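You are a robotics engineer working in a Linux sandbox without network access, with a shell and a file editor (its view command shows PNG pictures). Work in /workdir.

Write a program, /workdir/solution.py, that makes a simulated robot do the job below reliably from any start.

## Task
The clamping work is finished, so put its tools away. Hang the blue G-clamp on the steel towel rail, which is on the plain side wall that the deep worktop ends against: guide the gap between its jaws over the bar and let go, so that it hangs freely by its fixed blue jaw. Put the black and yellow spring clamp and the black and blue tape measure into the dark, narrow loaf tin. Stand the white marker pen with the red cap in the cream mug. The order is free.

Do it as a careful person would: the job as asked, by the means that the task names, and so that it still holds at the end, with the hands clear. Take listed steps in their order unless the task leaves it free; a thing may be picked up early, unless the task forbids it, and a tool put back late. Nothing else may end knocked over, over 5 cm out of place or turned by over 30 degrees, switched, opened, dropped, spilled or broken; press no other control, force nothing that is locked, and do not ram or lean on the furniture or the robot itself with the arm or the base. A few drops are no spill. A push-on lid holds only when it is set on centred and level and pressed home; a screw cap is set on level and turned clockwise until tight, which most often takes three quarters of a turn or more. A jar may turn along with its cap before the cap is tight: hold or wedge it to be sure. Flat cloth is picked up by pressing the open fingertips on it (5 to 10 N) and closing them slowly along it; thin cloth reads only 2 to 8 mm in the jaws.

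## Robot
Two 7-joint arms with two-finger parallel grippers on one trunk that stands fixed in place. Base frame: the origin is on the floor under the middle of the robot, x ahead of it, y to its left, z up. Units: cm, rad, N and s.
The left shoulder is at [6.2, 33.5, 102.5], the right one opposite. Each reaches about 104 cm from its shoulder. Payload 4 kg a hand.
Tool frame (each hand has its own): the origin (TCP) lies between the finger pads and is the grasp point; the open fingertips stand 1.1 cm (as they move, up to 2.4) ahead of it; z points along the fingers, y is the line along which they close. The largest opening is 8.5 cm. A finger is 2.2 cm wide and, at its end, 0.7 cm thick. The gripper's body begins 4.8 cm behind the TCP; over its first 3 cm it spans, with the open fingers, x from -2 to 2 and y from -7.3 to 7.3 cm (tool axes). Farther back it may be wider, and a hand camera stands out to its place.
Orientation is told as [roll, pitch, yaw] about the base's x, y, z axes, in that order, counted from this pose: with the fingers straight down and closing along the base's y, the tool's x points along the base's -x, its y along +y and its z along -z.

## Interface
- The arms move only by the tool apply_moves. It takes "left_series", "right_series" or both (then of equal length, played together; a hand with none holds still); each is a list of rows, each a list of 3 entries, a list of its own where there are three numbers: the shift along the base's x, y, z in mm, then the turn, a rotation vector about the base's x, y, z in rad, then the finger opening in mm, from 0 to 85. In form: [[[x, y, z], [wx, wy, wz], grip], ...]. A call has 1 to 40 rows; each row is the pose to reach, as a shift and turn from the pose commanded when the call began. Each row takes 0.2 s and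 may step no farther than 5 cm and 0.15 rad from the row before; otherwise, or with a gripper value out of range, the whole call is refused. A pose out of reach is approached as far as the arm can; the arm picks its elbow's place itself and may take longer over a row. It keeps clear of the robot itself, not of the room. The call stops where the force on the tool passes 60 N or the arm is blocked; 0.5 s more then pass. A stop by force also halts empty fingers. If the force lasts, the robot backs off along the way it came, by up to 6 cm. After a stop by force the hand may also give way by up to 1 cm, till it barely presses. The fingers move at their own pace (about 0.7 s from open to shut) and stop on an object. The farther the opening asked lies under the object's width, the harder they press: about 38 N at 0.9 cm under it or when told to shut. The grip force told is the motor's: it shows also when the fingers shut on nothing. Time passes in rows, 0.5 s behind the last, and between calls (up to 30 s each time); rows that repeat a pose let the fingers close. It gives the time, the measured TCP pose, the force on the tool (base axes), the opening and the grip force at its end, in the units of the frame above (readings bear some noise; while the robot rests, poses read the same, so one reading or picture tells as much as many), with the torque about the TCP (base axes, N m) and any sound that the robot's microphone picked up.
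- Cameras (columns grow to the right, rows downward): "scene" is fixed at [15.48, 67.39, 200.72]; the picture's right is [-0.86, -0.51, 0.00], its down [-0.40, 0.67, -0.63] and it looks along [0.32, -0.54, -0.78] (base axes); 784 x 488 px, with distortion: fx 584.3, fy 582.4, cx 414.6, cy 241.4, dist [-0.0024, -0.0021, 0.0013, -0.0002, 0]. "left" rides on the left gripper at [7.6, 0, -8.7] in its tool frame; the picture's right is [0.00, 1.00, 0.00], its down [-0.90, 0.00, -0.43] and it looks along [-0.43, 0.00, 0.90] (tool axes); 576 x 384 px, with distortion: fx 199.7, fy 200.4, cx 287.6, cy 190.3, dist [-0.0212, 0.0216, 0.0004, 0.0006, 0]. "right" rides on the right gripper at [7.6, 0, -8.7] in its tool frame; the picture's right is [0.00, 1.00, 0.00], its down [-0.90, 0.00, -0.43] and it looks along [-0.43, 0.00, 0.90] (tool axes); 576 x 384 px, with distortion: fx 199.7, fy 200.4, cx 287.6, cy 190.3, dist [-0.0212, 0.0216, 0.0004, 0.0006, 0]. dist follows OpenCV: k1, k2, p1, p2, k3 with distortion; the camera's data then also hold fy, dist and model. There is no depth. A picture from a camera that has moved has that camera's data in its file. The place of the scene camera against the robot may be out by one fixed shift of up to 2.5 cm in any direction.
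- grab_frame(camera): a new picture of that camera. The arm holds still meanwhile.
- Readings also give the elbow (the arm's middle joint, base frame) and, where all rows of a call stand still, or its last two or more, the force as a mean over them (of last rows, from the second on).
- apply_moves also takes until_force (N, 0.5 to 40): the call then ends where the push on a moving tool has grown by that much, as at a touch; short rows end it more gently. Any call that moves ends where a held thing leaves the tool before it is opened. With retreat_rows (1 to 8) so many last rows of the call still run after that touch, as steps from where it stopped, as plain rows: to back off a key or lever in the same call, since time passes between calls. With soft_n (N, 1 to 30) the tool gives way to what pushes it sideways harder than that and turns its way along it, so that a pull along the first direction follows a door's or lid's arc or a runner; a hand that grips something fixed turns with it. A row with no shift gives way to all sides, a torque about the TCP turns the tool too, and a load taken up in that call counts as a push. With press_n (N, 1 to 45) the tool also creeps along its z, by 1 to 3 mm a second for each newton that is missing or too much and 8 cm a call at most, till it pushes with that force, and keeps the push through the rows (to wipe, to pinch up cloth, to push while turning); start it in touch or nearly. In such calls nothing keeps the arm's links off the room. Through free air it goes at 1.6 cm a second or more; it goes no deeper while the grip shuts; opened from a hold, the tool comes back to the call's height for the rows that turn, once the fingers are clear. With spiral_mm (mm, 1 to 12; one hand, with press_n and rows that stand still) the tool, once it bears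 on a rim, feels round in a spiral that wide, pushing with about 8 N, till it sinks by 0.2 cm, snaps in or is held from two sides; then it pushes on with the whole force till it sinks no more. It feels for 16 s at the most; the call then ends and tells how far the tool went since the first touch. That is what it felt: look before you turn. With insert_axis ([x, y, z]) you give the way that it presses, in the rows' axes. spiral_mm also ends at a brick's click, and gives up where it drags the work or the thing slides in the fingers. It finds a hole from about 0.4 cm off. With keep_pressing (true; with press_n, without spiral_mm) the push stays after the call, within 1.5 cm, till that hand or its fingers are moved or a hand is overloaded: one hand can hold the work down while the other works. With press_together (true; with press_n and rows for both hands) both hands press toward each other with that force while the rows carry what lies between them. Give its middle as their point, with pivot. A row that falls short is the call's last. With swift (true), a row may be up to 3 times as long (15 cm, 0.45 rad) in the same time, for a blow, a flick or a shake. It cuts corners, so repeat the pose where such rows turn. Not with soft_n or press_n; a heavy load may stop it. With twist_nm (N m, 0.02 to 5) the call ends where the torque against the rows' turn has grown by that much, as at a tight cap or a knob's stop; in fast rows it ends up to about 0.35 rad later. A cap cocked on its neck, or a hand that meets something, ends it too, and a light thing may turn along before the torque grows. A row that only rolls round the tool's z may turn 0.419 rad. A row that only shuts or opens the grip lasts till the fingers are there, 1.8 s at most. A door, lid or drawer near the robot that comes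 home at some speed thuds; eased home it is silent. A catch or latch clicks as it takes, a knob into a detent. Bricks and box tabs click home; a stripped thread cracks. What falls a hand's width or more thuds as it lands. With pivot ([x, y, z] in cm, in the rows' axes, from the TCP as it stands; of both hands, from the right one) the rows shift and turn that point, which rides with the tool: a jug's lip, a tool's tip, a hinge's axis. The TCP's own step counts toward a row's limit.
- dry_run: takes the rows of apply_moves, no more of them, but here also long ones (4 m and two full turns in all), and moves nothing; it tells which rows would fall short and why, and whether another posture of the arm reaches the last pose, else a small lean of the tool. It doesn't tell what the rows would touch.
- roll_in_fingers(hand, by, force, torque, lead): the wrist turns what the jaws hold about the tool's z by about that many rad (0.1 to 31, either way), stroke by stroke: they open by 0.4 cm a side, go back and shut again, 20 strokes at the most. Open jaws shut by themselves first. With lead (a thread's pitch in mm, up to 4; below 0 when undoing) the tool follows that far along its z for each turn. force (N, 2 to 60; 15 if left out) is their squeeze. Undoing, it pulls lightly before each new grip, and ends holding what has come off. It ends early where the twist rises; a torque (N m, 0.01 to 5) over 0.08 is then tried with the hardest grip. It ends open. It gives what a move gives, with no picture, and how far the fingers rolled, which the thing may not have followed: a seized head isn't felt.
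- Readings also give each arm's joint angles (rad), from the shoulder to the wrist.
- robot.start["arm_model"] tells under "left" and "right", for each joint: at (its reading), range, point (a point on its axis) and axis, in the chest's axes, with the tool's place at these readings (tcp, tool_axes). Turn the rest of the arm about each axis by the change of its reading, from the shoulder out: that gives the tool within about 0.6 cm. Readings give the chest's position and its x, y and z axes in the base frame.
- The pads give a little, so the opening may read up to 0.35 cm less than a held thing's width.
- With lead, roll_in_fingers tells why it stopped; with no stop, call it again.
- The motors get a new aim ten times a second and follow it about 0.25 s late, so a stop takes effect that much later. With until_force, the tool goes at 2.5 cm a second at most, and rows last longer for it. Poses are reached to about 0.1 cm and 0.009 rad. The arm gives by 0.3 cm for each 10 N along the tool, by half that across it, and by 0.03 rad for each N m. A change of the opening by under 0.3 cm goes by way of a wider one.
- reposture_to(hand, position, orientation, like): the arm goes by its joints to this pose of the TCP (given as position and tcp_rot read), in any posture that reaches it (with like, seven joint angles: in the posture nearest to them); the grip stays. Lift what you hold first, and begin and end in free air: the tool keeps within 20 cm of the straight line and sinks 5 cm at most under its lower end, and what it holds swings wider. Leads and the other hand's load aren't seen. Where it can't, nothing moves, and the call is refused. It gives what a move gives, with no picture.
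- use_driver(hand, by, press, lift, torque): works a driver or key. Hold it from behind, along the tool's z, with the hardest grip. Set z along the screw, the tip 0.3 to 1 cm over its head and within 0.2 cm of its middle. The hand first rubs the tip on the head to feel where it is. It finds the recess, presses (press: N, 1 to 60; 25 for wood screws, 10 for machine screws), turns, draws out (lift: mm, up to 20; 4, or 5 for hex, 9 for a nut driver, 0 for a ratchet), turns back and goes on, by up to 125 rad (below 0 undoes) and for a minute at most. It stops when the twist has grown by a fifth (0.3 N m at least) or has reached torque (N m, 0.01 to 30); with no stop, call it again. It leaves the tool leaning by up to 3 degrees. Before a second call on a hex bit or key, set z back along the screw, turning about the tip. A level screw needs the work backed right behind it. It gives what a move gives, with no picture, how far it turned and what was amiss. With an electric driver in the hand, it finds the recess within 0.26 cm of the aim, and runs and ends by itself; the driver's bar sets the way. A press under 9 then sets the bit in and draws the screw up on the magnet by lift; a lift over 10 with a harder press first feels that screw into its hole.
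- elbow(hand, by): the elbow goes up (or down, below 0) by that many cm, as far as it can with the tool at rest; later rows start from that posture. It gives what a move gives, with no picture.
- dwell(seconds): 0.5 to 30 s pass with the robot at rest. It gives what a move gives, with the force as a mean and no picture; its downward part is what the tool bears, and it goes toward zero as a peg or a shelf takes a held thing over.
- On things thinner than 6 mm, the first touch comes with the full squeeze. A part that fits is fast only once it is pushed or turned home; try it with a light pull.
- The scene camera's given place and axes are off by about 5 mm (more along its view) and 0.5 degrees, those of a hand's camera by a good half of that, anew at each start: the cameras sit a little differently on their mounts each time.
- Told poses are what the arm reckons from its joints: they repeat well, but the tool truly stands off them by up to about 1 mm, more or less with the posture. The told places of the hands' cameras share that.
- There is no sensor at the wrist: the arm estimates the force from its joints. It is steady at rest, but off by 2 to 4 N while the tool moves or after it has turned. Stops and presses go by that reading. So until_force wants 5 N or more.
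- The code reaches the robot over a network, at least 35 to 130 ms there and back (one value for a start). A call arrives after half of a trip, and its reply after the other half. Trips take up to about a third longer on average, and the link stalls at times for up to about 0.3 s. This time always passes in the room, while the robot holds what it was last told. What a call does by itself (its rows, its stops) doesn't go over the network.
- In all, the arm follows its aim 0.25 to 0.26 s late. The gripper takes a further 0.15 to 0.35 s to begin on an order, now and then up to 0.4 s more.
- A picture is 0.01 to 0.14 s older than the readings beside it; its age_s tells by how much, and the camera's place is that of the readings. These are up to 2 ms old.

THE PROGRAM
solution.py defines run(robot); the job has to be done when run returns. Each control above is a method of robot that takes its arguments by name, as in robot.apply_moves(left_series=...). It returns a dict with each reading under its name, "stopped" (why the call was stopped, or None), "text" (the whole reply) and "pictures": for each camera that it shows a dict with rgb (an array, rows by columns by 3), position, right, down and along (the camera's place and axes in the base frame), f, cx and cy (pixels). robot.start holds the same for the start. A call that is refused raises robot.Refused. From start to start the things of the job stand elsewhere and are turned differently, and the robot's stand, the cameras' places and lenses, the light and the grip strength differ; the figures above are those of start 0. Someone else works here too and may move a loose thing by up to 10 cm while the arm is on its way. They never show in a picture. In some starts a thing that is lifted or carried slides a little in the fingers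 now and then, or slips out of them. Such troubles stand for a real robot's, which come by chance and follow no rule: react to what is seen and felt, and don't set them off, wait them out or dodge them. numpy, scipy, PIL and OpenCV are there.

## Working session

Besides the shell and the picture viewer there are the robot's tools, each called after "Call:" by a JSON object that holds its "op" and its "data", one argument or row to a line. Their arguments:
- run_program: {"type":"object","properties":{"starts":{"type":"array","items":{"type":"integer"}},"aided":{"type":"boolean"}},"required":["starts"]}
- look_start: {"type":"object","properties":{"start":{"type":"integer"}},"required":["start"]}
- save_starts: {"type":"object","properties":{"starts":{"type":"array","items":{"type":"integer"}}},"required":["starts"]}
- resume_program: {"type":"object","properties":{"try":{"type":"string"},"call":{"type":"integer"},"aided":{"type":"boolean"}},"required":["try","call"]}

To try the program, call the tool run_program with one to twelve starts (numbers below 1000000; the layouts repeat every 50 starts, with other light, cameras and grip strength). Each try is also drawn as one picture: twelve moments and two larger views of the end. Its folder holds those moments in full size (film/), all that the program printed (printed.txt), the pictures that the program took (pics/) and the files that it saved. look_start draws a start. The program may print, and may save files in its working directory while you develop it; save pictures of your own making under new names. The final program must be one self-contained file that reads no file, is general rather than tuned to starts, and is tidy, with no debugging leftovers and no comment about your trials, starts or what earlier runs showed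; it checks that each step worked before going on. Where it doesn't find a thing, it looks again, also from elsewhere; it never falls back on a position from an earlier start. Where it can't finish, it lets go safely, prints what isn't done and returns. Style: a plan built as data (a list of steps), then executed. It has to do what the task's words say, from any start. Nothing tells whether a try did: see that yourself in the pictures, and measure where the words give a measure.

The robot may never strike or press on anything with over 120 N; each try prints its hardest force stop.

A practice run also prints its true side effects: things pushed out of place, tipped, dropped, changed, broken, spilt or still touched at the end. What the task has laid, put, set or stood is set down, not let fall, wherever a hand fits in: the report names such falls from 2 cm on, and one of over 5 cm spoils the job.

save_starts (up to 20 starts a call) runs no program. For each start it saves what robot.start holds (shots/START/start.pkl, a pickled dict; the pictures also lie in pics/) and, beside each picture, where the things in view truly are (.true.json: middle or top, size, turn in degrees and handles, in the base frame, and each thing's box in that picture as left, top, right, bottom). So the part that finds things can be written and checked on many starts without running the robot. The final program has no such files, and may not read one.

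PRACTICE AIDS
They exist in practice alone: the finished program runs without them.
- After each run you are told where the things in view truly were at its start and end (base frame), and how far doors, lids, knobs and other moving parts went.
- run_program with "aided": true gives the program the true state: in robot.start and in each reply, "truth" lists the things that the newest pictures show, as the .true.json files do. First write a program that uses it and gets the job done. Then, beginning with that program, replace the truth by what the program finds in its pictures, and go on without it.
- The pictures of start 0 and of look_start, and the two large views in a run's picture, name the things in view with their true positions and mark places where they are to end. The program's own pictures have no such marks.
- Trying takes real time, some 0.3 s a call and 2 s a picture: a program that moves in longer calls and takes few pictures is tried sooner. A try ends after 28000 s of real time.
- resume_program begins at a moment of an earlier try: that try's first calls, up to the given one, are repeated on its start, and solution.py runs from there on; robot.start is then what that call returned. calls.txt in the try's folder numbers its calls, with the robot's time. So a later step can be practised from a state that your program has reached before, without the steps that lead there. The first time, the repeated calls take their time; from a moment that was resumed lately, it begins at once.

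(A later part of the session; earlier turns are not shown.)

Call:
{"op": "run_program", "data": {
  "starts": [200,203,204,206,208,209,211,212,214,215,216,218],
  "aided": true
}}

```text
start 200: the program ran to its end; ended at 692 s after 273 calls; force stops 0; side effects: none; picture: runs/034_start200/film.png
truly, at the start (base frame, cm): spring clamp middle [77.7, 9.9, 91.2], turned -90.0 degrees; loaf tin middle [89.0, 20.0, 93.5], turned -90.0 degrees; tape measure middle [74.1, 25.3, 93.3], turned 121.0 degrees; marker pen middle [75.3, 48.5, 90.9], turned -52.0 degrees; mug top [88.0, 42.0, 90.7], turned 90.0 degrees; g clamp middle [80.9, -6.9, 91.3], turned -168.0 degrees; towel rail top [35.0, -57.5, 110.7], turned -90.0 degrees
truly, at the end (base frame, cm): spring clamp middle [89.3, 16.9, 91.7], turned 81.0 degrees; loaf tin middle [89.3, 20.1, 93.5], turned -93.0 degrees; tape measure middle [89.9, 26.4, 93.7], turned -177.0 degrees; marker pen middle [89.3, 40.8, 97.3], turned -39.0 degrees; mug top [88.0, 42.0, 90.7], turned 90.0 degrees; g clamp middle [24.9, -58.2, 103.2], turned 118.0 degrees; towel rail top [35.0, -57.5, 110.7], turned -90.0 degrees
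truly, parts that move: top tool drawer slides from 0 (shut) to 420 (open) mm: 0 at the start, 0 to 0 on the way, 0 at the end; second tool drawer slides from 0 (shut) to 420 (open) mm: 0 at the start, 0 to 0 on the way, 0 at the end; meter dial turns from 0 (shut) to 165 (open) degrees: 0 at the start, 0 to 0 on the way, 0 at the end; spare battery release button turns from 0 (shut) to 14 (open) degrees: -0 at the start, -0 to -0 on the way, -0 at the end; spray bottle trigger turns from 0 (shut) to 20 (open) degrees: -0 at the start, -0 to -0 on the way, -0 at the end; cleaning cupboard left door turns from 0 (shut) to 100 (open) degrees: 0 at the start, 0 to 0 on the way, 0 at the end
hang the G-clamp on the towel rail: the right hand has no way to the towel rail in this grasp
All the tools are put away.
sim time 692 pictures 60

start 203: the program ran to its end; ended at 413 s after 161 calls; force stops 0; side effects: none; picture: runs/034_start203/film.png
truly, at the start (base frame, cm): spring clamp middle [62.7, 14.8, 91.2], turned -90.0 degrees; loaf tin middle [74.0, 25.0, 93.5], turned -90.0 degrees; tape measure middle [61.8, 36.1, 93.3], turned -5.0 degrees; marker pen middle [61.5, 62.0, 90.9], turned 122.0 degrees; mug top [58.9, 44.9, 90.7], turned 83.0 degrees; g clamp middle [66.5, -15.5, 91.3], turned 81.0 degrees; towel rail top [20.0, -52.5, 110.7], turned -90.0 degrees; mug middle [59.1, 46.7, 94.7], turned 83.0 degrees
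truly, at the end (base frame, cm): spring clamp middle [74.3, 27.0, 91.7], turned 84.0 degrees; loaf tin middle [74.2, 25.0, 93.5], turned -90.0 degrees; tape measure middle [75.0, 16.6, 93.7], turned -3.0 degrees; marker pen middle [58.9, 43.2, 97.2], turned -103.0 degrees; g clamp middle [35.6, -52.9, 103.2], turned -127.0 degrees; towel rail top [20.0, -52.5, 110.7], turned -90.0 degrees
truly, parts that move: spare battery release button turns from 0 (shut) to 14 (open) degrees: -0 at the start, -0 to -0 on the way, -0 at the end; top tool drawer slides from 0 (shut) to 420 (open) mm: 0 at the start, 0 to 0 on the way, 0 at the end; second tool drawer slides from 0 (shut) to 420 (open) mm: 0 at the start, 0 to 0 on the way, 0 at the end; meter dial turns from 0 (shut) to 165 (open) degrees: 0 at the start, 0 to 0 on the way, 0 at the end; spray bottle trigger turns from 0 (shut) to 20 (open) degrees: -0 at the start, -0 to -0 on the way, -0 at the end
All the tools are put away.
sim time 412 pictures 40

start 204: the program ran to its end; ended at 608 s after 242 calls; force stops 0; side effects: none; picture: runs/034_start204/film.png
truly, at the start (base frame, cm): spring clamp middle [57.7, -5.2, 91.2], turned -90.0 degrees; loaf tin middle [69.0, 5.0, 93.5], turned -90.0 degrees; tape measure middle [54.8, 12.8, 93.3], turned -29.0 degrees; marker pen middle [56.2, 34.4, 90.9], turned 150.0 degrees; mug top [69.8, 32.1, 90.7], turned -89.0 degrees; g clamp middle [62.4, -31.2, 91.3], turned 70.0 degrees; towel rail top [15.0, -72.5, 110.7], turned -90.0 degrees; mug middle [69.8, 30.3, 94.7], turned -89.0 degrees; 13 amp fuse middle [77.7, 18.8, 90.3], turned -10.0 degrees
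truly, at the end (base frame, cm): spring clamp middle [67.8, 8.0, 91.6], turned 84.0 degrees; loaf tin middle [69.2, 5.0, 93.5], turned -91.0 degrees; tape measure middle [69.1, -3.4, 93.7], turned 0.0 degrees; marker pen middle [69.5, 31.6, 97.4], turned 43.0 degrees; mug top [70.2, 32.1, 90.7], turned -90.0 degrees; g clamp middle [26.1, -72.9, 103.2], turned -64.0 degrees; towel rail top [15.0, -72.5, 110.7], turned -90.0 degrees
truly, parts that move: spare battery release button turns from 0 (shut) to 14 (open) degrees: -0 at the start, -0 to -0 on the way, -0 at the end; meter dial turns from 0 (shut) to 165 (open) degrees: 0 at the start, 0 to 0 on the way, 0 at the end; top tool drawer slides from 0 (shut) to 420 (open) mm: 0 at the start, 0 to 0 on the way, 0 at the end; second tool drawer slides from 0 (shut) to 420 (open) mm: 0 at the start, 0 to 0 on the way, 0 at the end; spray bottle trigger turns from 0 (shut) to 20 (open) degrees: -0 at the start, -0 to -0 on the way, -0 at the end
put the spring clamp into the loaf tin: the spring clamp left the fingers
hang the G-clamp on the towel rail: the G-clamp left the fingers
All the tools are put away.
sim time 608 pictures 55

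start 206: the program ran to its end; ended at 537 s after 204 calls; force stops 0; side effects: none; picture: runs/034_start206/film.png
truly, at the start (base frame, cm): spring clamp middle [44.4, 37.2, 91.2], turned -45.0 degrees; loaf tin middle [45.3, 52.3, 93.5], turned -45.0 degrees; tape measure middle [34.7, 46.6, 93.3], turned 162.0 degrees; marker pen middle [21.6, 55.3, 90.9], turned -68.0 degrees; g clamp middle [66.2, 21.8, 91.3], turned -41.0 degrees; towel rail top [61.9, -40.7, 110.7], turned -45.0 degrees; 13 amp fuse middle [41.6, 68.2, 90.3], turned 35.0 degrees; flat bit middle [60.1, 52.6, 90.3], turned -5.0 degrees; left batten screw middle [68.9, 44.9, 93.2], turned -45.0 degrees; scorched heating element middle [56.3, 68.3, 91.4], turned -75.0 degrees; mug middle [17.5, 72.0, 94.7], turned 78.0 degrees
truly, at the end (base frame, cm): spring clamp middle [46.1, 50.6, 91.7], turned 129.0 degrees; loaf tin middle [45.7, 53.0, 93.5], turned -47.0 degrees; tape measure middle [39.8, 57.1, 94.8], turned 134.0 degrees; marker pen middle [18.4, 70.8, 97.1], turned 17.0 degrees; g clamp middle [57.8, -45.5, 103.2], turned -35.0 degrees; towel rail top [61.9, -40.7, 110.7], turned -45.0 degrees
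truly, parts that move: meter dial turns from 0 (shut) to 165 (open) degrees: 0 at the start, 0 to 0 on the way, 0 at the end; top tool drawer slides from 0 (shut) to 420 (open) mm: 0 at the start, 0 to 0 on the way, 0 at the end; second tool drawer slides from 0 (shut) to 420 (open) mm: 0 at the start, 0 to 0 on the way, 0 at the end; spare battery release button turns from 0 (shut) to 14 (open) degrees: -0 at the start, -0 to -0 on the way, -0 at the end; spray bottle trigger turns from 0 (shut) to 20 (open) degrees: -0 at the start, -0 to -0 on the way, -0 at the end
All the tools are put away.
sim time 537 pictures 45

start 208: the program ran to its end; ended at 1074 s after 402 calls; force stops 0; side effects: none; picture: runs/034_start208/film.png
truly, at the start (base frame, cm): spring clamp middle [44.4, 37.2, 91.2], turned -45.0 degrees; loaf tin middle [45.3, 52.3, 93.5], turned -45.0 degrees; tape measure middle [28.6, 47.5, 93.3], turned -177.0 degrees; marker pen middle [6.2, 69.5, 90.9], turned 119.0 degrees; mug top [22.3, 73.5, 90.7], turned 165.0 degrees; g clamp middle [65.6, 23.6, 91.3], turned 63.0 degrees; towel rail top [61.9, -40.7, 110.7], turned -45.0 degrees; 13 amp fuse middle [41.6, 68.2, 90.3], turned 35.0 degrees; mug middle [20.5, 73.9, 94.7], turned 165.0 degrees; flat bit middle [60.1, 52.6, 90.3], turned -5.0 degrees
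truly, at the end (base frame, cm): spring clamp middle [43.2, 53.2, 91.6], turned 129.0 degrees; loaf tin middle [45.5, 52.5, 93.5], turned -44.0 degrees; tape measure middle [28.6, 47.5, 93.3], turned -177.0 degrees; marker pen middle [22.8, 73.5, 97.4], turned -167.0 degrees; g clamp middle [66.7, 25.2, 90.9], turned 152.0 degrees; towel rail top [61.9, -40.7, 110.7], turned -45.0 degrees
truly, parts that move: spare battery release button turns from 0 (shut) to 14 (open) degrees: -0 at the start, -0 to -0 on the way, -0 at the end; meter dial turns from 0 (shut) to 165 (open) degrees: 0 at the start, 0 to 0 on the way, 0 at the end; top tool drawer slides from 0 (shut) to 420 (open) mm: 0 at the start, 0 to 0 on the way, 0 at the end; direction switch slides from -4 (shut) to 4 (open) mm: -0 at the start, -0 to -0 on the way, -0 at the end; driver chuck turns from 0 (shut) to 360 (open) degrees: -0 at the start, -0 to -0 on the way, -0 at the end; driver trigger slides from 0 (shut) to 8 (open) mm: -0 at the start, -0 to -0 on the way, -0 at the end
put the tape measure into the loaf tin: the fingers shut to 2.0 cm where the tape measure should be 3.5 cm wide
put the tape measure into the loaf tin: the fingers shut to 2.0 cm where the tape measure should be 3.5 cm wide
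put the tape measure into the loaf tin: the tape measure is no longer where it was
put the tape measure into the loaf tin: the tape measure is no longer where it was
put the tape measure into the loaf tin: the tape measure is no longer where it was
stand the marker pen in the mug: the marker pen is no longer where it was
hang the G-clamp on the towel rail: the G-clamp has shifted in the fingers
hang the G-clamp on the towel rail: the right hand has no way to the towel rail in this grasp
put the tape measure into the loaf tin: the tape measure is no longer where it was
put the tape measure into the loaf tin: the tape measure is no longer where it was
put the tape measure into the loaf tin: the tape measure is no longer where it was
put the tape measure into the loaf tin: the tape measure is no longer where it was
put the tape measure into the loaf tin: the tape measure is no longer where it was
hang the G-clamp on the towel rail: no grasp of the G-clamp leads to the towel rail
hang the G-clamp on the towel rail: the G-clamp was not found
put the tape measure into the loaf tin: the tape measure is no longer where it was
put the tape measure into the loaf tin: the tape measure is no longer where it was
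put the tape measure into the loaf tin: the tape measure is no longer where it was
put the tape measure into the loaf tin: the tape measure is no longer where it was
put the tape measure into the loaf tin: the tape measure is no longer where it was
hang the G-clamp on the towel rail: the G-clamp was not found
Not done: put the tape measure into the loaf tin; hang the G-clamp on the towel rail
sim time 1074 pictures 104

start 209: the program ran to its end; ended at 1063 s after 298 calls; force stops 0; side effects: none; picture: runs/034_start209/film.png
truly, at the start (base frame, cm): spring clamp middle [47.9, 40.7, 91.2], turned -45.0 degrees; loaf tin middle [48.8, 55.9, 93.5], turned -45.0 degrees; tape measure middle [31.5, 52.9, 93.3], turned -157.0 degrees; marker pen middle [14.0, 69.7, 90.9], turned -67.0 degrees; mug top [28.0, 70.7, 90.7], turned 75.0 degrees; g clamp middle [71.1, 20.8, 91.3], turned 137.0 degrees; towel rail top [65.4, -37.1, 110.7], turned -45.0 degrees
truly, at the end (base frame, cm): spring clamp middle [45.8, 56.6, 91.6], turned 132.0 degrees; loaf tin middle [48.8, 55.9, 93.5], turned -45.0 degrees; tape measure middle [54.4, 49.4, 93.7], turned -134.0 degrees; marker pen middle [29.3, 70.6, 97.1], turned -4.0 degrees; mug top [28.0, 70.7, 90.7], turned 75.0 degrees; g clamp middle [76.7, -26.5, 103.2], turned -49.0 degrees; towel rail top [65.4, -37.1, 110.7], turned -45.0 degrees
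truly, parts that move: spare battery release button turns from 0 (shut) to 14 (open) degrees: -0 at the start, -0 to -0 on the way, -0 at the end; top tool drawer slides from 0 (shut) to 420 (open) mm: 0 at the start, 0 to 0 on the way, 0 at the end; second tool drawer slides from 0 (shut) to 420 (open) mm: 0 at the start, 0 to 0 on the way, 0 at the end; meter dial turns from 0 (shut) to 165 (open) degrees: 0 at the start, 0 to 0 on the way, 0 at the end; spray bottle trigger turns from 0 (shut) to 20 (open) degrees: -0 at the start, -0 to -0 on the way, -0 at the end
put the tape measure into the loaf tin: the tape measure left the fingers
put the tape measure into the loaf tin: zero-size array to reduction operation minimum which has no identity
put the tape measure into the loaf tin: zero-size array to reduction operation minimum which has no identity
put the tape measure into the loaf tin: zero-size array to reduction operation minimum which has no identity
put the tape measure into the loaf tin: zero-size array to reduction operation minimum which has no identity
stand the marker pen in the mug: the marker pen is no longer where it was
put the tape measure into the loaf tin: no grasp of the tape measure leads to the loaf tin
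put the tape measure into the loaf tin: no grasp of the tape measure leads to the loaf tin
put the tape measure into the loaf tin: no grasp of the tape measure leads to the loaf tin
put the tape measure into the loaf tin: no grasp of the tape measure leads to the loaf tin
put the tape measure into the loaf tin: no grasp of the tape measure leads to the loaf tin
put the tape measure into the loaf tin: no grasp of the tape measure leads to the loaf tin
put the tape measure into the loaf tin: no grasp of the tape measure leads to the loaf tin
put the tape measure into the loaf tin: no grasp of the tape measure leads to the loaf tin
put the tape measure into the loaf tin: no grasp of the tape measure leads to the loaf tin
put the tape measure into the loaf tin: no grasp of the tape measure leads to the loaf tin
Not done: put the tape measure into the loaf tin
sim time 1063 pictures 95

start 211: the program ran to its end; ended at 454 s after 173 calls; force stops 0; side effects: none; picture: runs/034_start211/film.png
truly, at the start (base frame, cm): spring clamp middle [47.9, 26.6, 91.2], turned -45.0 degrees; loaf tin middle [48.8, 41.7, 93.5], turned -45.0 degrees; tape measure middle [35.1, 34.6, 93.3], turned -72.0 degrees; marker pen middle [9.0, 56.9, 90.9], turned -44.0 degrees; mug top [30.3, 54.1, 90.7], turned 14.0 degrees; g clamp middle [71.1, 13.3, 91.3], turned 128.0 degrees; towel rail top [65.4, -51.2, 110.7], turned -45.0 degrees; mug middle [32.1, 54.5, 94.7], turned 14.0 degrees; flat bit middle [63.6, 42.0, 90.3], turned -5.0 degrees; 13 amp fuse middle [45.2, 57.6, 90.3], turned 35.0 degrees; left batten screw middle [72.5, 34.3, 93.2], turned -45.0 degrees
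truly, at the end (base frame, cm): spring clamp middle [53.2, 42.7, 93.1], turned -37.0 degrees; loaf tin middle [48.9, 41.8, 93.5], turned -45.0 degrees; tape measure middle [42.9, 48.2, 93.7], turned -131.0 degrees; marker pen middle [31.6, 53.0, 97.2], turned -39.0 degrees; g clamp middle [61.2, -56.1, 103.2], turned -45.0 degrees; towel rail top [65.4, -51.2, 110.7], turned -45.0 degrees; mug middle [32.1, 54.5, 94.7], turned 14.0 degrees
truly, parts that move: spare battery release button turns from 0 (shut) to 14 (open) degrees: -0 at the start, -0 to -0 on the way, -0 at the end; top tool drawer slides from 0 (shut) to 420 (open) mm: 0 at the start, 0 to 0 on the way, 0 at the end; meter dial turns from 0 (shut) to 165 (open) degrees: 0 at the start, 0 to 0 on the way, 0 at the end; spray bottle trigger turns from 0 (shut) to 20 (open) degrees: -0 at the start, -0 to -0 on the way, -0 at the end
put the spring clamp into the loaf tin: the spring clamp is no longer where it was
All the tools are put away.
sim time 454 pictures 42

start 212: the program ran to its end; ended at 598 s after 240 calls; force stops 0; side effects: none; picture: runs/034_start212/film.png
truly, at the start (base frame, cm): spring clamp middle [67.7, -10.1, 91.2], turned -90.0 degrees; loaf tin middle [79.0, 0.0, 93.5], turned -90.0 degrees; tape measure middle [74.6, 18.0, 93.3], turned 88.0 degrees; marker pen middle [73.5, 27.0, 90.9], turned -22.0 degrees; mug top [80.7, 37.8, 90.7], turned 104.0 degrees; g clamp middle [71.8, -34.7, 91.3], turned 112.0 degrees; towel rail top [25.0, -77.5, 110.7], turned -90.0 degrees
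truly, at the end (base frame, cm): spring clamp middle [77.5, -2.4, 91.6], turned 86.0 degrees; loaf tin middle [79.0, 0.0, 93.5], turned -90.0 degrees; tape measure middle [78.4, 7.1, 93.7], turned -176.0 degrees; marker pen middle [81.7, 38.4, 97.4], turned -2.0 degrees; mug top [80.7, 37.8, 90.7], turned 104.0 degrees; g clamp middle [25.5, -78.0, 103.2], turned -98.0 degrees; towel rail top [25.0, -77.5, 110.7], turned -90.0 degrees
truly, parts that move: spare battery release button turns from 0 (shut) to 14 (open) degrees: -0 at the start, -0 to -0 on the way, -0 at the end; top tool drawer slides from 0 (shut) to 420 (open) mm: 0 at the start, 0 to 0 on the way, 0 at the end; meter dial turns from 0 (shut) to 165 (open) degrees: 0 at the start, 0 to 0 on the way, 0 at the end; spray bottle trigger turns from 0 (shut) to 20 (open) degrees: -0 at the start, -0 to -0 on the way, -0 at the end
put the tape measure into the loaf tin: the loaf tin is no longer where it was
stand the marker pen in the mug: the marker pen is no longer where it was
stand the marker pen in the mug: the marker pen left the fingers
hang the G-clamp on the towel rail: the G-clamp left the fingers
All the tools are put away.
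sim time 598 pictures 61

start 214: the program ran to its end; ended at 724 s after 253 calls; force stops 0; side effects: none; picture: runs/034_start214/film.png
truly, at the start (base frame, cm): spring clamp middle [56.7, 0.3, 91.3], turned -14.0 degrees; loaf tin middle [69.0, 20.0, 93.5], turned -90.0 degrees; tape measure middle [57.2, 26.8, 93.3], turned -106.0 degrees; marker pen middle [61.5, 40.9, 90.9], turned -154.0 degrees; mug top [68.4, 53.8, 90.7], turned 148.0 degrees; g clamp middle [62.8, -21.2, 91.3], turned 156.0 degrees; towel rail top [15.0, -57.5, 110.7], turned -90.0 degrees
truly, at the end (base frame, cm): spring clamp middle [68.3, 21.9, 91.6], turned 81.0 degrees; loaf tin middle [69.0, 20.0, 93.5], turned -90.0 degrees; tape measure middle [68.5, 11.2, 93.7], turned 178.0 degrees; marker pen middle [68.1, 53.8, 97.4], turned -11.0 degrees; g clamp middle [15.2, -58.0, 103.2], turned -70.0 degrees; towel rail top [15.0, -57.5, 110.7], turned -90.0 degrees
truly, parts that move: spare battery release button turns from 0 (shut) to 14 (open) degrees: -0 at the start, -0 to -0 on the way, -0 at the end; top tool drawer slides from 0 (shut) to 420 (open) mm: 0 at the start, 0 to 0 on the way, 0 at the end; second tool drawer slides from 0 (shut) to 420 (open) mm: 0 at the start, 0 to 0 on the way, 0 at the end; cleaning cupboard left door turns from 0 (shut) to 100 (open) degrees: 0 at the start, 0 to 0 on the way, 0 at the end; meter dial turns from 0 (shut) to 165 (open) degrees: 0 at the start, 0 to 0 on the way, 0 at the end; spray bottle trigger turns from 0 (shut) to 20 (open) degrees: -0 at the start, -0 to -0 on the way, -0 at the end
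put the tape measure into the loaf tin: the tape measure left the fingers
stand the marker pen in the mug: the marker pen left the fingers
All the tools are put away.
sim time 724 pictures 65

start 215: the program ran to its end; ended at 447 s after 181 calls; force stops 0; side effects: none; picture: runs/034_start215/film.png
truly, at the start (base frame, cm): spring clamp middle [48.0, 47.8, 91.2], turned -45.0 degrees; loaf tin middle [48.8, 62.9, 93.5], turned -45.0 degrees; tape measure middle [29.9, 60.9, 93.3], turned -143.0 degrees; marker pen middle [21.7, 72.2, 90.9], turned -1.0 degrees; mug top [26.8, 88.0, 90.7], turned -135.0 degrees; g clamp middle [66.5, 32.8, 91.3], turned 173.0 degrees; towel rail top [65.4, -30.1, 110.7], turned -45.0 degrees
truly, at the end (base frame, cm): spring clamp middle [46.3, 63.1, 91.6], turned 133.0 degrees; loaf tin middle [48.8, 62.9, 93.5], turned -45.0 degrees; tape measure middle [54.9, 56.5, 93.7], turned -134.0 degrees; marker pen middle [26.8, 88.5, 97.4], turned -2.0 degrees; g clamp middle [69.9, -26.1, 103.2], turned -74.0 degrees; towel rail top [65.4, -30.1, 110.7], turned -45.0 degrees
truly, parts that move: top tool drawer slides from 0 (shut) to 420 (open) mm: 0 at the start, 0 to 0 on the way, 0 at the end; second tool drawer slides from 0 (shut) to 420 (open) mm: 0 at the start, 0 to 0 on the way, 0 at the end; meter dial turns from 0 (shut) to 165 (open) degrees: 0 at the start, 0 to 0 on the way, 0 at the end; spare battery release button turns from 0 (shut) to 14 (open) degrees: -0 at the start, -0 to -0 on the way, -0 at the end
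All the tools are put away.
sim time 447 pictures 45

start 216: the program ran to its end; ended at 659 s after 250 calls; force stops 0; side effects: none; picture: runs/034_start216/film.png
truly, at the start (base frame, cm): spring clamp middle [61.9, 14.5, 91.2], turned 74.0 degrees; loaf tin middle [74.0, 25.0, 93.5], turned -90.0 degrees; tape measure middle [58.8, 29.6, 93.3], turned 84.0 degrees; marker pen middle [59.8, 62.8, 90.9], turned 172.0 degrees; mug top [68.9, 47.2, 90.7], turned 41.0 degrees; g clamp middle [64.8, -4.7, 91.3], turned 144.0 degrees; towel rail top [20.0, -52.5, 110.7], turned -90.0 degrees; mug middle [70.3, 48.4, 94.7], turned 41.0 degrees
truly, at the end (base frame, cm): spring clamp middle [76.7, 26.8, 91.6], turned -87.0 degrees; loaf tin middle [74.0, 24.2, 93.5], turned -90.0 degrees; tape measure middle [74.7, 16.7, 93.7], turned 172.0 degrees; marker pen middle [68.5, 45.7, 97.1], turned -119.0 degrees; g clamp middle [22.5, -53.0, 103.2], turned 153.0 degrees; towel rail top [20.0, -52.5, 110.7], turned -90.0 degrees
truly, parts that move: spare battery release button turns from 0 (shut) to 14 (open) degrees: -0 at the start, -0 to -0 on the way, -0 at the end; meter dial turns from 0 (shut) to 165 (open) degrees: 0 at the start, 0 to 0 on the way, 0 at the end; top tool drawer slides from 0 (shut) to 420 (open) mm: 0 at the start, 0 to 0 on the way, 0 at the end
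put the spring clamp into the loaf tin: the loaf tin is no longer where it was
put the spring clamp into the loaf tin: the left hand met something 2.3 cm before its aim
put the tape measure into the loaf tin: the left hand met something 2.5 cm before its aim
All the tools are put away.
sim time 659 pictures 61

start 218: the program ran to its end; ended at 811 s after 244 calls; force stops 0; side effects: none; picture: runs/034_start218/film.png
truly, at the start (base frame, cm): spring clamp middle [48.0, 40.7, 91.2], turned -45.0 degrees; loaf tin middle [48.8, 55.9, 93.5], turned -45.0 degrees; tape measure middle [34.8, 53.9, 93.3], turned -49.0 degrees; marker pen middle [17.7, 79.9, 90.9], turned -20.0 degrees; mug top [31.5, 65.9, 90.7], turned 52.0 degrees; g clamp middle [66.7, 26.4, 91.3], turned 3.0 degrees; towel rail top [65.4, -37.1, 110.7], turned -45.0 degrees; mug middle [32.6, 67.3, 94.7], turned 52.0 degrees; flat bit middle [63.6, 56.1, 90.3], turned -5.0 degrees; 13 amp fuse middle [45.2, 71.7, 90.3], turned 35.0 degrees
truly, at the end (base frame, cm): spring clamp middle [46.1, 56.8, 91.6], turned 129.0 degrees; loaf tin middle [48.8, 55.9, 93.5], turned -45.0 degrees; tape measure middle [53.5, 51.1, 93.7], turned -46.0 degrees; marker pen middle [31.4, 66.0, 97.4], turned -10.0 degrees; mug top [31.5, 65.9, 90.7], turned 52.0 degrees; g clamp middle [76.5, -26.9, 103.2], turned -47.0 degrees; towel rail top [65.4, -37.1, 110.7], turned -45.0 degrees
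truly, parts that move: spare battery release button turns from 0 (shut) to 14 (open) degrees: -0 at the start, -0 to -0 on the way, -0 at the end; top tool drawer slides from 0 (shut) to 420 (open) mm: 0 at the start, 0 to 0 on the way, 0 at the end; second tool drawer slides from 0 (shut) to 420 (open) mm: 0 at the start, 0 to 0 on the way, 0 at the end; meter dial turns from 0 (shut) to 165 (open) degrees: 0 at the start, 0 to 0 on the way, 0 at the end; spray bottle trigger turns from 0 (shut) to 20 (open) degrees: -0 at the start, -0 to -0 on the way, -0 at the end; cleaning cupboard left door turns from 0 (shut) to 100 (open) degrees: 0 at the start, 0 to 0 on the way, 0 at the end
put the tape measure into the loaf tin: the left hand met something 2.7 cm before its aim
put the tape measure into the loaf tin: the left hand met something 2.6 cm before its aim
put the tape measure into the loaf tin: zero-size array to reduction operation minimum which has no identity
put the tape measure into the loaf tin: zero-size array to reduction operation minimum which has no identity
put the tape measure into the loaf tin: zero-size array to reduction operation minimum which has no identity
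All the tools are put away.
sim time 810 pictures 56
```

```bash
cd /workdir; grep -A22 "BUG" runs/034_start209/trace.txt | head -30; grep -A22 "BUG" runs/034_start218/trace.txt | head -26; sed -n 330,625p src/h_planner.py
```

```text
 230.6 106 BUG Traceback (most recent call last):
  File "solution.py", line 2006, in carry_out
    step.action(self, *step.subjects)
    ~~~~~~~~~~~^^^^^^^^^^^^^^^^^^^^^^
  File "solution.py", line 2354, in put_away
    self.fetch(name, home)
    ~~~~~~~~~~^^^^^^^^^^^^
  File "solution.py", line 2196, in fetch
    stroke, load = self.hover(name, home, moves)
                   ~~~~~~~~~~^^^^^^^^^^^^^^^^^^^
  File "solution.py", line 2163, in hover
    stroke, load = self.planner.approach(name, home, moves)
                   ~~~~~~~~~~~~~~~~~~~~~^^^^^^^^^^^^^^^^^^^
  File "solution.py", line 2423, in g
    r = f(self, *a, **k)
  File "solution.py", line 1635, in approach
    better = list(self._shunts(name, home, min(limit, 18)))
  File "solution.py", line 1613, in _shunts
    onward = np.minimum(onward, step + (either + (either + onward[:, None]).min(axis=0)).min(axis=1))
                                                 ~~~~~~~~~~~~~~~~~~~~~~~~~~~~~~^^^^^^^^
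    return umr_minimum(a, axis, None, out, keepdims, initial, where)
ValueError: zero-size array to reduction operation minimum which has no identity
--
 279.2 155 BUG Traceback (most recent call last):
  File "solution.py", line 2006, in carry_out
    step.action(self, *step.subjects)
    ~~~~~~~~~~~^^^^^^^^^^^^^^^^^^^^^^
  File "solution.py", line 2354, in put_away
    self.fetch(name, home)
 272.5 169 BUG Traceback (most recent call last):
  File "solution.py", line 2006, in carry_out
    step.action(self, *step.subjects)
    ~~~~~~~~~~~^^^^^^^^^^^^^^^^^^^^^^
  File "solution.py", line 2354, in put_away
    self.fetch(name, home)
    ~~~~~~~~~~^^^^^^^^^^^^
  File "solution.py", line 2196, in fetch
    stroke, load = self.hover(name, home, moves)
                   ~~~~~~~~~~^^^^^^^^^^^^^^^^^^^
  File "solution.py", line 2163, in hover
    stroke, load = self.planner.approach(name, home, moves)
                   ~~~~~~~~~~~~~~~~~~~~~^^^^^^^^^^^^^^^^^^^
  File "solution.py", line 2423, in g
    r = f(self, *a, **k)
  File "solution.py", line 1635, in approach
    better = list(self._shunts(name, home, min(limit, 18)))
  File "solution.py", line 1613, in _shunts
    onward = np.minimum(onward, step + (either + (either + onward[:, None]).min(axis=0)).min(axis=1))
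                                                 ~~~~~~~~~~~~~~~~~~~~~~~~~~~~~~^^^^^^^^
    return umr_minimum(a, axis, None, out, keepdims, initial, where)
ValueError: zero-size array to reduction operation minimum which has no identity
--
 305.2 216 BUG Traceback (most recent call last):
  File "solution.py", line 2006, in carry_out
        return self._direct_costs(hand, name, self.scene.goals(name, home), holds, each)

    def pick(self, name, home):
        """The best stroke to pick a thing up for its way home, if there is one, and the load that it gives."""
        rated, found = [], []
        self.onward.clear()
        for hand in HANDS:
            liftings, holds = self._liftings(name)
            options = self._pick_options(hand, name, liftings, holds)
            holds.costs, postures = self._rate(hand, options, self.scene.solids(name), np.arange(len(holds.costs)))
            rated.append((hand, options, holds, postures, np.argsort(holds.costs)[:min(120, np.isfinite(holds.costs).sum())]))
        for passing in (False, True):
            for hand, options, holds, postures, good in [each for each in rated if len(each[-1])]:
                totals = np.full(len(holds.costs), np.inf)
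                totals[good] = self._homeward(hand, name, home, holds[good], passing, each=False)
                stroke = next(self._strokes(hand, options, totals, postures), None)
                if stroke:
                    found.append((stroke, holds.load(name, stroke.index)))
            if any(stroke.cost < 2 * HANDOVER_COST for stroke, _ in found):
                break
        return min(found, key=lambda each: each[0].cost, default=(None, None))

    def _drag_options(self, hand, name, count=40000):
        """Strokes in which the shut fingers reach behind a part of a thing and draw it nearer along the worktop."""
        pose, shape, arm, fingers = self.scene.poses[name], SHAPES[name], self.rig.arms[hand], finger_balls(0.0)
        balance = carry(pose, np.array([shape.balance]))[0]
        ranges = np.array([(-1.4, 1.4), (6, 18), (-7, 7), (-2, 2), (-0.6, 0.6), (0, 1.1), (0, 4)])
        veer, length, behind, aside, heading, lean, quarter = self.random.uniform(*ranges.T, (count, len(ranges))).T
        line = shift(balance) @ turn(Z, np.arctan2(*(balance - arm.shoulder)[1::-1]) + veer)
        tools = line @ shift(np.c_[behind, aside, 0 * aside]) @ turn(Z, heading - veer) @ turn(Y, -lean) @ FINGERS_DOWN
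        tools = tools @ turn(Z, np.floor(quarter) * np.pi / 2) @ shift(-fingertip(0.0) * Z)
        tools[:, 2, 3] += WORKTOP + 0.3 - (carry(tools, fingers[:, :3])[..., 2] - fingers[:, 3]).min(axis=1)
        motions, costs = self.scene.sliding(name, -length[:, None] * line[:, :3, 0], np.zeros(count))
        ends = self._remoteness(motions[:, -1] @ pose)
        costs += 0.25 * np.maximum(ends - EASY_REACH, 0) + 0.5 * abs(aside) + 0.2 * np.maximum(behind, 0) + lean ** 2
        fair = np.isfinite(self._if_reached(hand, tools[:, None], costs)) & (ends < self._remoteness(pose) - 4)
        tools, pulls, costs, direction = tools[fair], motions[fair, -1], costs[fair], -line[fair, :3, 0]
        room = np.array([clearance(shift(each * direction) @ tools, fingers, shape.solids(pose), 1.0) for each in range(4)])
        costs = np.where((room[0] > 0.3) & (room.min(axis=0) < -0.4), costs + 4 * (1 - room[0]) ** 2, np.inf)
        drawn = shift((room < 0).argmax(axis=0)[:, None] * direction) @ pulls @ tools
        keys = np.stack([self.above(hand, tools), shift(4 * Z) @ tools, tools, drawn, self.above(hand, drawn)], axis=1)
        return Options(costs, np.full(len(costs), -PLAY), 0.0, lambda batch: keys[batch])

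    def _remoteness(self, poses):
        """How far each pose is from the nearer shoulder."""
        return np.min([np.linalg.norm((poses[..., :3, 3] - arm.shoulder)[..., :2], axis=-1) for arm in self.rig.arms.values()], axis=0)

    def _prospects(self, name, home, motions):
        """What it would cost to pick a thing up and bring it home if it were first moved by each motion."""
        (liftings, holds), costs = self._liftings(name), np.full(len(motions), np.inf)
        liftings, holds = (each[np.argsort(holds.costs)[:120]] for each in (liftings, holds))
        for hand in HANDS:
            totals = np.minimum(*(self._homeward(hand, name, home, holds, passing) for passing in (False, True)))
            motion, hold = combinations(np.arange(len(motions)), np.argsort(totals)[:30])
            options = self._pick_options(hand, name, motions[motion, None] @ liftings[hold], replace(holds, costs=totals)[hold])
            np.minimum.at(costs, motion, self._rate(hand, options, self.scene.solids(name), motion)[0])
        return costs

    def _shunts(self, name, home, limit):
        """Strokes that pinch a thing and slide it to where it can be picked for less than the limit, or a step toward there."""
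        pose, shape = self.scene.poses[name], SHAPES[name]
        along, depth, yaw = combinations(np.arange(-42, 43, 6), [-2, 1], np.radians(np.arange(-180, 181, 15)))
        depth = depth + self.scene.lane - (inverse(self.scene.bench) @ pose)[0, 3]
        motions, costs = self.scene.sliding(name, np.c_[depth, along] @ self.scene.bench[:3, :2].T, yaw)
        costs += 0.02 * abs(along) + 0.1 * abs(yaw)
        motions, costs, places = (each[np.isfinite(costs)] for each in (motions, costs, np.c_[along, depth, 23 * yaw]))
        gains, near = np.minimum(self._prospects(name, home, motions[:, -1]) - limit, 1), cdist(places, places) < 7
        tools, holds = self._pinches(name)
        holds.costs += 0.3 * holds.strain(shape, pose)
        pinching = {hand: self._if_reached(hand, motions[:, -1:, None] @ tools[:, None], holds.costs) for hand in HANDS}
        onward, either = 3 * np.maximum(gains, near @ gains / near.sum(axis=1).max(initial=1)), np.hstack(list(pinching.values())) / 2
        step = np.where(np.linalg.norm(places, axis=1) > 11, 4, np.inf)
        for _ in range(2):
            onward = np.minimum(onward, step + (either + (either + onward[:, None]).min(axis=0)).min(axis=1))
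        for hand in HANDS:
            totals = self._if_reached(hand, tools[:, None], pinching[hand] + (costs + onward)[:, None])
            motion, hold = np.unravel_index(np.argsort(totals, axis=None)[:6000], totals.shape)
            raised = shift(0.4 * Z) @ tools[hold]
            way = [tools[hold], raised, *np.moveaxis(motions[motion] @ raised[:, None], 1, 0)]
            keys = np.stack(self._way_in(hand, way[0]) + way + [self.above(hand, way[-1])], axis=1)
            options = Options(totals[motion, hold], holds.widths[hold], 0.0, keys.__getitem__)
            yield from (stroke for stroke in self._first(hand, name, options) if stroke.cost < 0)

    def _first(self, hand, name, options):
        """A list with the best of the options, if any of them is possible."""
        return list(islice(self._strokes(hand, options, *self._rate(hand, options, self.scene.solids(name))), 1))

    def approach(self, name, home, moves):
        """The stroke that picks a thing up, with its load; or one that first moves it to where a grasp is better.

        moves is how often it has been moved already.
        """
        stroke, load = self.pick(name, home)
        limit = (stroke.cost if stroke else np.inf) - MOVE_COST * moves
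        if self.scene.bench is not None and limit > SHUNT_COST:
            better = list(self._shunts(name, home, min(limit, 18)))
            if not better and limit > DRAG_COST and self._remoteness(self.scene.poses[name]) > EASY_REACH:
                better = [drag for hand in HANDS for drag in self._first(hand, name, self._drag_options(hand, name))]
            if better:
                return min(better, key=lambda each: each.cost), None
        if not stroke:
            raise Setback(f"no grasp of the {name} leads to the {home}")
        return stroke, load

    def still_clear(self, stroke, name):
        """Whether a stroke still keeps the hand off everything but the named thing."""
        way = np.concatenate([between(a, b, 1.0, 0.1) for a, b in zip(stroke.keys, stroke.keys[1:])])
        balls = np.vstack([finger_balls(stroke.opening), HAND_BODY])
        return clearance(way, balls, self.scene.solids(name) + self.scene.fittings()).min() > 0

    def _present_grasp(self, hand):
        load = self.rig.loads[hand]
        return Grasps(*(np.array([each]) for each in (inverse(load.pose), self.rig.opening(hand), load.bite, 0.0)))

    def place(self, hand, home, begun=None):
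        """The best stroke that brings what the hand holds home, if there is one; a begun one is given up only for good reason."""
        name = self.rig.loads[hand].name
        options = self._place_options(hand, name, self.scene.goals(name, home), self._present_grasp(hand))
        if begun:
            options.costs[begun.index] -= 0.7
        return self._best(hand, options, self.scene.solids(name), self._present_room(hand))

    def handover(self, giver, home, limit, last):
        """Strokes of giver and taker, and the taker's load, if that costs under the limit.

        Unless this is the last handover, it may be a step toward another.
        """
        name, taker = self.rig.loads[giver].name, other(giver)
        grasps, goals, found = self.site_grasps[name], self.scene.goals(name, home), []
        direct, indirect = self._onward_costs(taker, name, home)
        indirect = indirect + (np.inf if last else 0)
        costs = self._passing_costs(name, self._present_grasp(giver), np.minimum(direct, indirect))[0]
        for index in np.argsort(costs)[:min(14, (costs < limit).sum())]:
            options = self._place_options(taker, name, goals, grasps[[index]])
            placing = next(self._strokes(taker, options, *self._rate(taker, options, self.scene.solids(name))), None)
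            if placing or np.isfinite(indirect[index]):
                strokes = self._meeting(giver, grasps[[index]], placing if direct[index] < indirect[index] else None)
                if strokes:
                    found.append((costs[index] + strokes[0].cost, *strokes, grasps.load(name, index)))
            if len(found) == 6:
                break
        return min(found, key=lambda each: each[0])[1:] if found else None

    def _meeting_poses(self, present, final, count=12000):
        """Random poses for a thing between the arms: any way up, as it is held now, or as it is to end."""
        spread = self.random.uniform(0, 1, (count, 1)) * self.random.normal(size=(2, count, 3))
        poses = spin(1.5 * spread[0]) @ present
        poses[::2] = turn(Z, self.random.uniform(0, 2 * np.pi, count // 2)) @ spin(0.6 * spread[0, ::2]) @ final
        poses[:, :3, 3] = self.random.uniform([36, -30, 108], [82, 30, 130], (count, 3))
        poses[1::6, :3, 3] = present[:3, 3] + 12 * spread[1, 1::6]
        return poses

    def _meeting(self, giver, taking, placing):
        """Strokes in which the giver offers its load and the taker grasps it, well placed for the stroke that follows."""
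        name, taker, present = self.rig.loads[giver].name, other(giver), self.rig.held(giver)
        grasps = {giver: self._present_grasp(giver), taker: taking}
        origins = {giver: self.rig.joints(giver), taker: placing.posture if placing else None}
        poses = self._meeting_poses(present, placing.keys[3] @ inverse(taking.tools[0]) if placing else present)
        room, keys, postures = self.scene.room() + [self.scene.no_fly()], {}, {}
        distance, angle = apart(present, poses)
        totals = grasps[giver].frailty(SHAPES[name]) * (0.02 * distance + 0.5 * angle + self.scene.exposure(poses, caution=10))
        totals += 1.5 * self.scene.exposure(poses)
        for hand, backs in ((giver, [[0], [-8]]), (taker, [[-8], [0]])):
            arm, keys[hand] = self.rig.arms[hand], poses[:, None] @ grasps[hand].tools @ shift(backs * Z)
            wrists = arm.wrists(keys[hand])
            totals += 2 * self._risk(name, grasps[hand], poses) + 0.05 * np.maximum(15 - wrists[:, 0, 1] * np.sign(arm.shoulder[1]), 0)
            totals[(arm.slack(wrists).min(axis=1) < 4) | (wrists[:, 0, 2] < WORKTOP + 16)] = np.inf
        totals[clearance(poses, SHAPES[name].balls, room) < 4] = np.inf
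        chosen = np.argsort(totals)[:400]
        for hand, origin in origins.items():
            costs, postures[hand] = self._postures(hand, keys[hand][chosen], SHAPES[name].weight, room, origin)
            if origin is not None:
                tools = self.rig.arms[hand].chain(np.linspace(origin, postures[hand], 9))[2]
                costs += 0.4 * self._hazard(name, grasps[hand], tools).mean(axis=0)
            totals[chosen] += costs
        for i in np.argsort(totals[chosen])[:min(30, np.isfinite(totals[chosen]).sum())]:
            strokes = []
            for hand, grasp in grasps.items():
                solids = room + [Cluster(self.rig.arms[other(hand)].balls(postures[other(hand)][i]) + [0, 0, 0, 4])]
                series = keys[hand][chosen[i]]
                posture = self._traced(hand, series, postures[hand][i], solids)
                if posture is not None and clearance(series, hand_balls(grasp.openings[0]), solids).min() > 2:
                    strokes.append(Stroke(hand, series, posture, grasp.widths[0], totals[chosen[i]]))
            if len(strokes) == 2:
                return strokes
        return None

    def sweep(self, stroke):
        """Balls around all that an arm passes through in a stroke."""
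        arm, q, balls = self.rig.arms[stroke.hand], stroke.posture, []
        for key in stroke.keys:
            q = arm.follow(q, key, rounds=8)[0]
            balls += [arm.balls(q), carry_balls(key, hand_balls(stroke.opening))]
        return np.vstack(balls)

    def viewpoint(self, hand, points, distance, direction, leeway=np.pi, beside=None, count=5000):
        """A pose from which the hand's camera sees the points, from about the given distance and direction.

        leeway is the largest angle off that direction; beside is a stroke that the other arm is about to make.
        """
        arm, middle, burden = self.rig.arms[hand], points.mean(axis=0), self.rig.burden(hand)
        wanted = unit(unit(direction) + self.random.normal(size=(count, 3)) * self.random.uniform(0, 0.7, (count, 1)))
        reach = self.random.uniform(0.9, 1.3, count) + self.random.exponential(0.15, count)
        cameras = facing(middle + wanted * distance * reach[:, None], -wanted, self.random.normal(size=(count, 3)))
        cameras = cameras @ spin(self.random.uniform([-0.55, -0.4, 0], [0.05, 0.4, 0], (count, 3)))
        tools = cameras @ inverse(CAMERA_IN_TOOL)
        rival = self.sweep(beside) if beside else self.rig.cluster(other(hand)).balls
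        rays = unit(carry(inverse(cameras), points))
        seen = (abs(rays[..., 0]) < 1.25 * rays[..., 2]) & (abs(rays[..., 1]) < 0.85 * rays[..., 2])
        seen &= ~hidden(CAMERA_IN_TOOL[None, :3, 3], carry(inverse(tools), points), burden)
        seen &= ~hidden(cameras[:, :3, 3], points[None], rival[::2])
        askew = np.arccos(np.clip(wanted @ unit(direction), -1, 1))
        costs = 4 * (1 - seen.mean(axis=1)) + 1.5 * askew + 1.5 * reach + 0.3 * self._present_hazard(hand, tools)
        solids = self.scene.solids() + [self.scene.no_fly()]
        room = self._present_room(hand) + [Cluster(rival + [0, 0, 0, 7]), self._bay(other(hand))]
        costs[(seen.mean(axis=1) < 0.5) | (askew > leeway) | (arm.slack(arm.wrists(tools)) < 3)] = np.inf
        fair = np.flatnonzero(np.isfinite(costs))
        costs[fair[clearance(tools[fair], burden, room + solids) < 3]] = np.inf
        options = Options(costs, np.full(count, self.rig.opening(hand)), self.rig.weight(hand), lambda batch: tools[batch, None])
        return self._best(hand, options, solids, room)

    def _hazard(self, name, grasp, tools):
        """How far each tool pose puts a held thing at risk; that counts most where it would fall badly."""
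        shape, poses = SHAPES[name], tools @ inverse(grasp.tools[0])
        overtaxed = np.maximum(grasp.strain(shape, poses) - 0.35, 0)
        falling = 10 * (overtaxed + grasp.pull(shape, poses)) + 0.6 * grasp.frailty(shape)
        return overtaxed + 2 * overtaxed ** 2 + self.scene.exposure(poses) * falling

    def _present_hazard(self, hand, tools):
        load = self.rig.loads.get(hand)
        return self._hazard(load.name, self._present_grasp(hand), tools) if load else np.zeros(tools.shape[:-2])

    def route(self, hand, goal, rounds=4):
        """Postures from the present one to the goal, between which the joints can go straight, if there are any."""
        arm, start, burden = self.rig.arms[hand], self.rig.joints(hand), self.rig.burden(hand)
        solids = self.scene.room() + self.scene.solids() + [self.rig.cluster(other(hand))]

        def room(q):
            places, _, poses = arm.chain(q)
            return np.min([gap(arm.links(places), arm.RADII, solids) - 1, arm.own_gap(places, poses, burden),
                           clearance(poses, burden, solids + [self.scene.no_fly(), self._mount(hand)])], axis=0)

        def hazard(q):
            places, axes, poses = arm.chain(q)
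            return self._present_hazard(hand, poses) + 3 * arm.overload(places, axes, self.rig.weight(hand))

        ends = np.array([start, goal])
        tight = room(ends)[:, None] - 0.3

        def effort(a, b):
            """The length of a straight piece, weighted by its hazard; zero if it is blocked."""
            way = np.linspace(a, b, 3 + int(abs(b - a).sum() / 0.08))
            passable = (room(way) > np.minimum((tight + 8 * cdist(ends, way, "chebyshev")).min(axis=0), 3.0)).all()
            return passable * (np.linalg.norm(b - a) * (1 + hazard(way).mean()) + 0.3)

        if 0 < effort(start, goal) < np.linalg.norm(goal - start) + 0.5:
            self._remember(hand, ends)
            return ends
        path = None
        for _ in range(rounds):
            known, fresh = (each[(arm.margin(each) > 0.15) & (room(each) > 3.2)]
                            for each in (self.waypoints[hand], self._postures_near(hand, ends if path is None else path)))
            nodes = np.vstack([ends, known, fresh[np.argsort(hazard(fresh) // 3, kind="stable")[:150]]])
            hazards = sum(hazard(nodes + share * (nodes[:, None] - nodes)) for share in (0.1, 0.3, 0.5)) / 8
            found = cheapest_path(nodes, cdist(nodes, nodes) * (1 + hazards + hazards.T) + 0.3, effort, 2 + len(known))
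            if found is not None:
                path = found
                self._remember(hand, path)
                if hazard(np.linspace(path[:-1], path[1:], 12)).max() < 3:
                    break
        return path

    def _remember(self, hand, path):
        """Keeps the postures of a free way for later searches."""
        older = self.waypoints[hand][cdist(self.waypoints[hand], path).min(axis=1) > 0.05]
        self.waypoints[hand] = np.vstack([path, older[:35]])

    def _postures_near(self, hand, way, count=900):
        """Random postures about a way: drawn toward the open air, to just above its start or to just above and short of its end.

        Half of them hold a load the same way up as at the end.
        """
        arm, legs = self.rig.arms[hand], self.random.integers(len(way) - 1, size=count)
        samples = way[legs] + (way[legs + 1] - way[legs]) * self.random.uniform(-0.4, 1.4, (count, 1)).clip(0, 1)
        samples += self.random.normal(size=samples.shape) * self.random.uniform(0, 0.9, (count, 1)) ** 2
        poses = arm.chain(samples)[2]
        open_air = self.random.normal(arm.shoulder * [1, 0.6, 1] + [35, 0, 35], 14, (count, 3))
        poses[:, :3, 3] += self.random.uniform(-0.3, 1, (count, 1)).clip(0) * (open_air - poses[:, :3, 3])
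        first, last = arm.chain(way[[0, -1]])[2]
        if hand in self.rig.loads:
            up = poses[::2, :3, :3] @ last[2, :3]
            poses[::2] = about(poses[::2, :3, 3], unit(np.cross(up, Z)) * np.arccos(up[:, 2:].clip(-1, 1))) @ poses[::2]
        poses[::5, :3, 3] = self.random.normal(first[:3, 3] + 9 * Z, 4, (count // 5, 3))
        poses[1::10] = shift(self.random.normal(8 * Z, 4, (count // 10, 3))) @ last @ shift(self.random.uniform(-20, 6, (count // 10, 1)).clip(max=0) * Z)
        samples[1::10] = way[-1]
        return arm.follow(samples, poses)[0]
```

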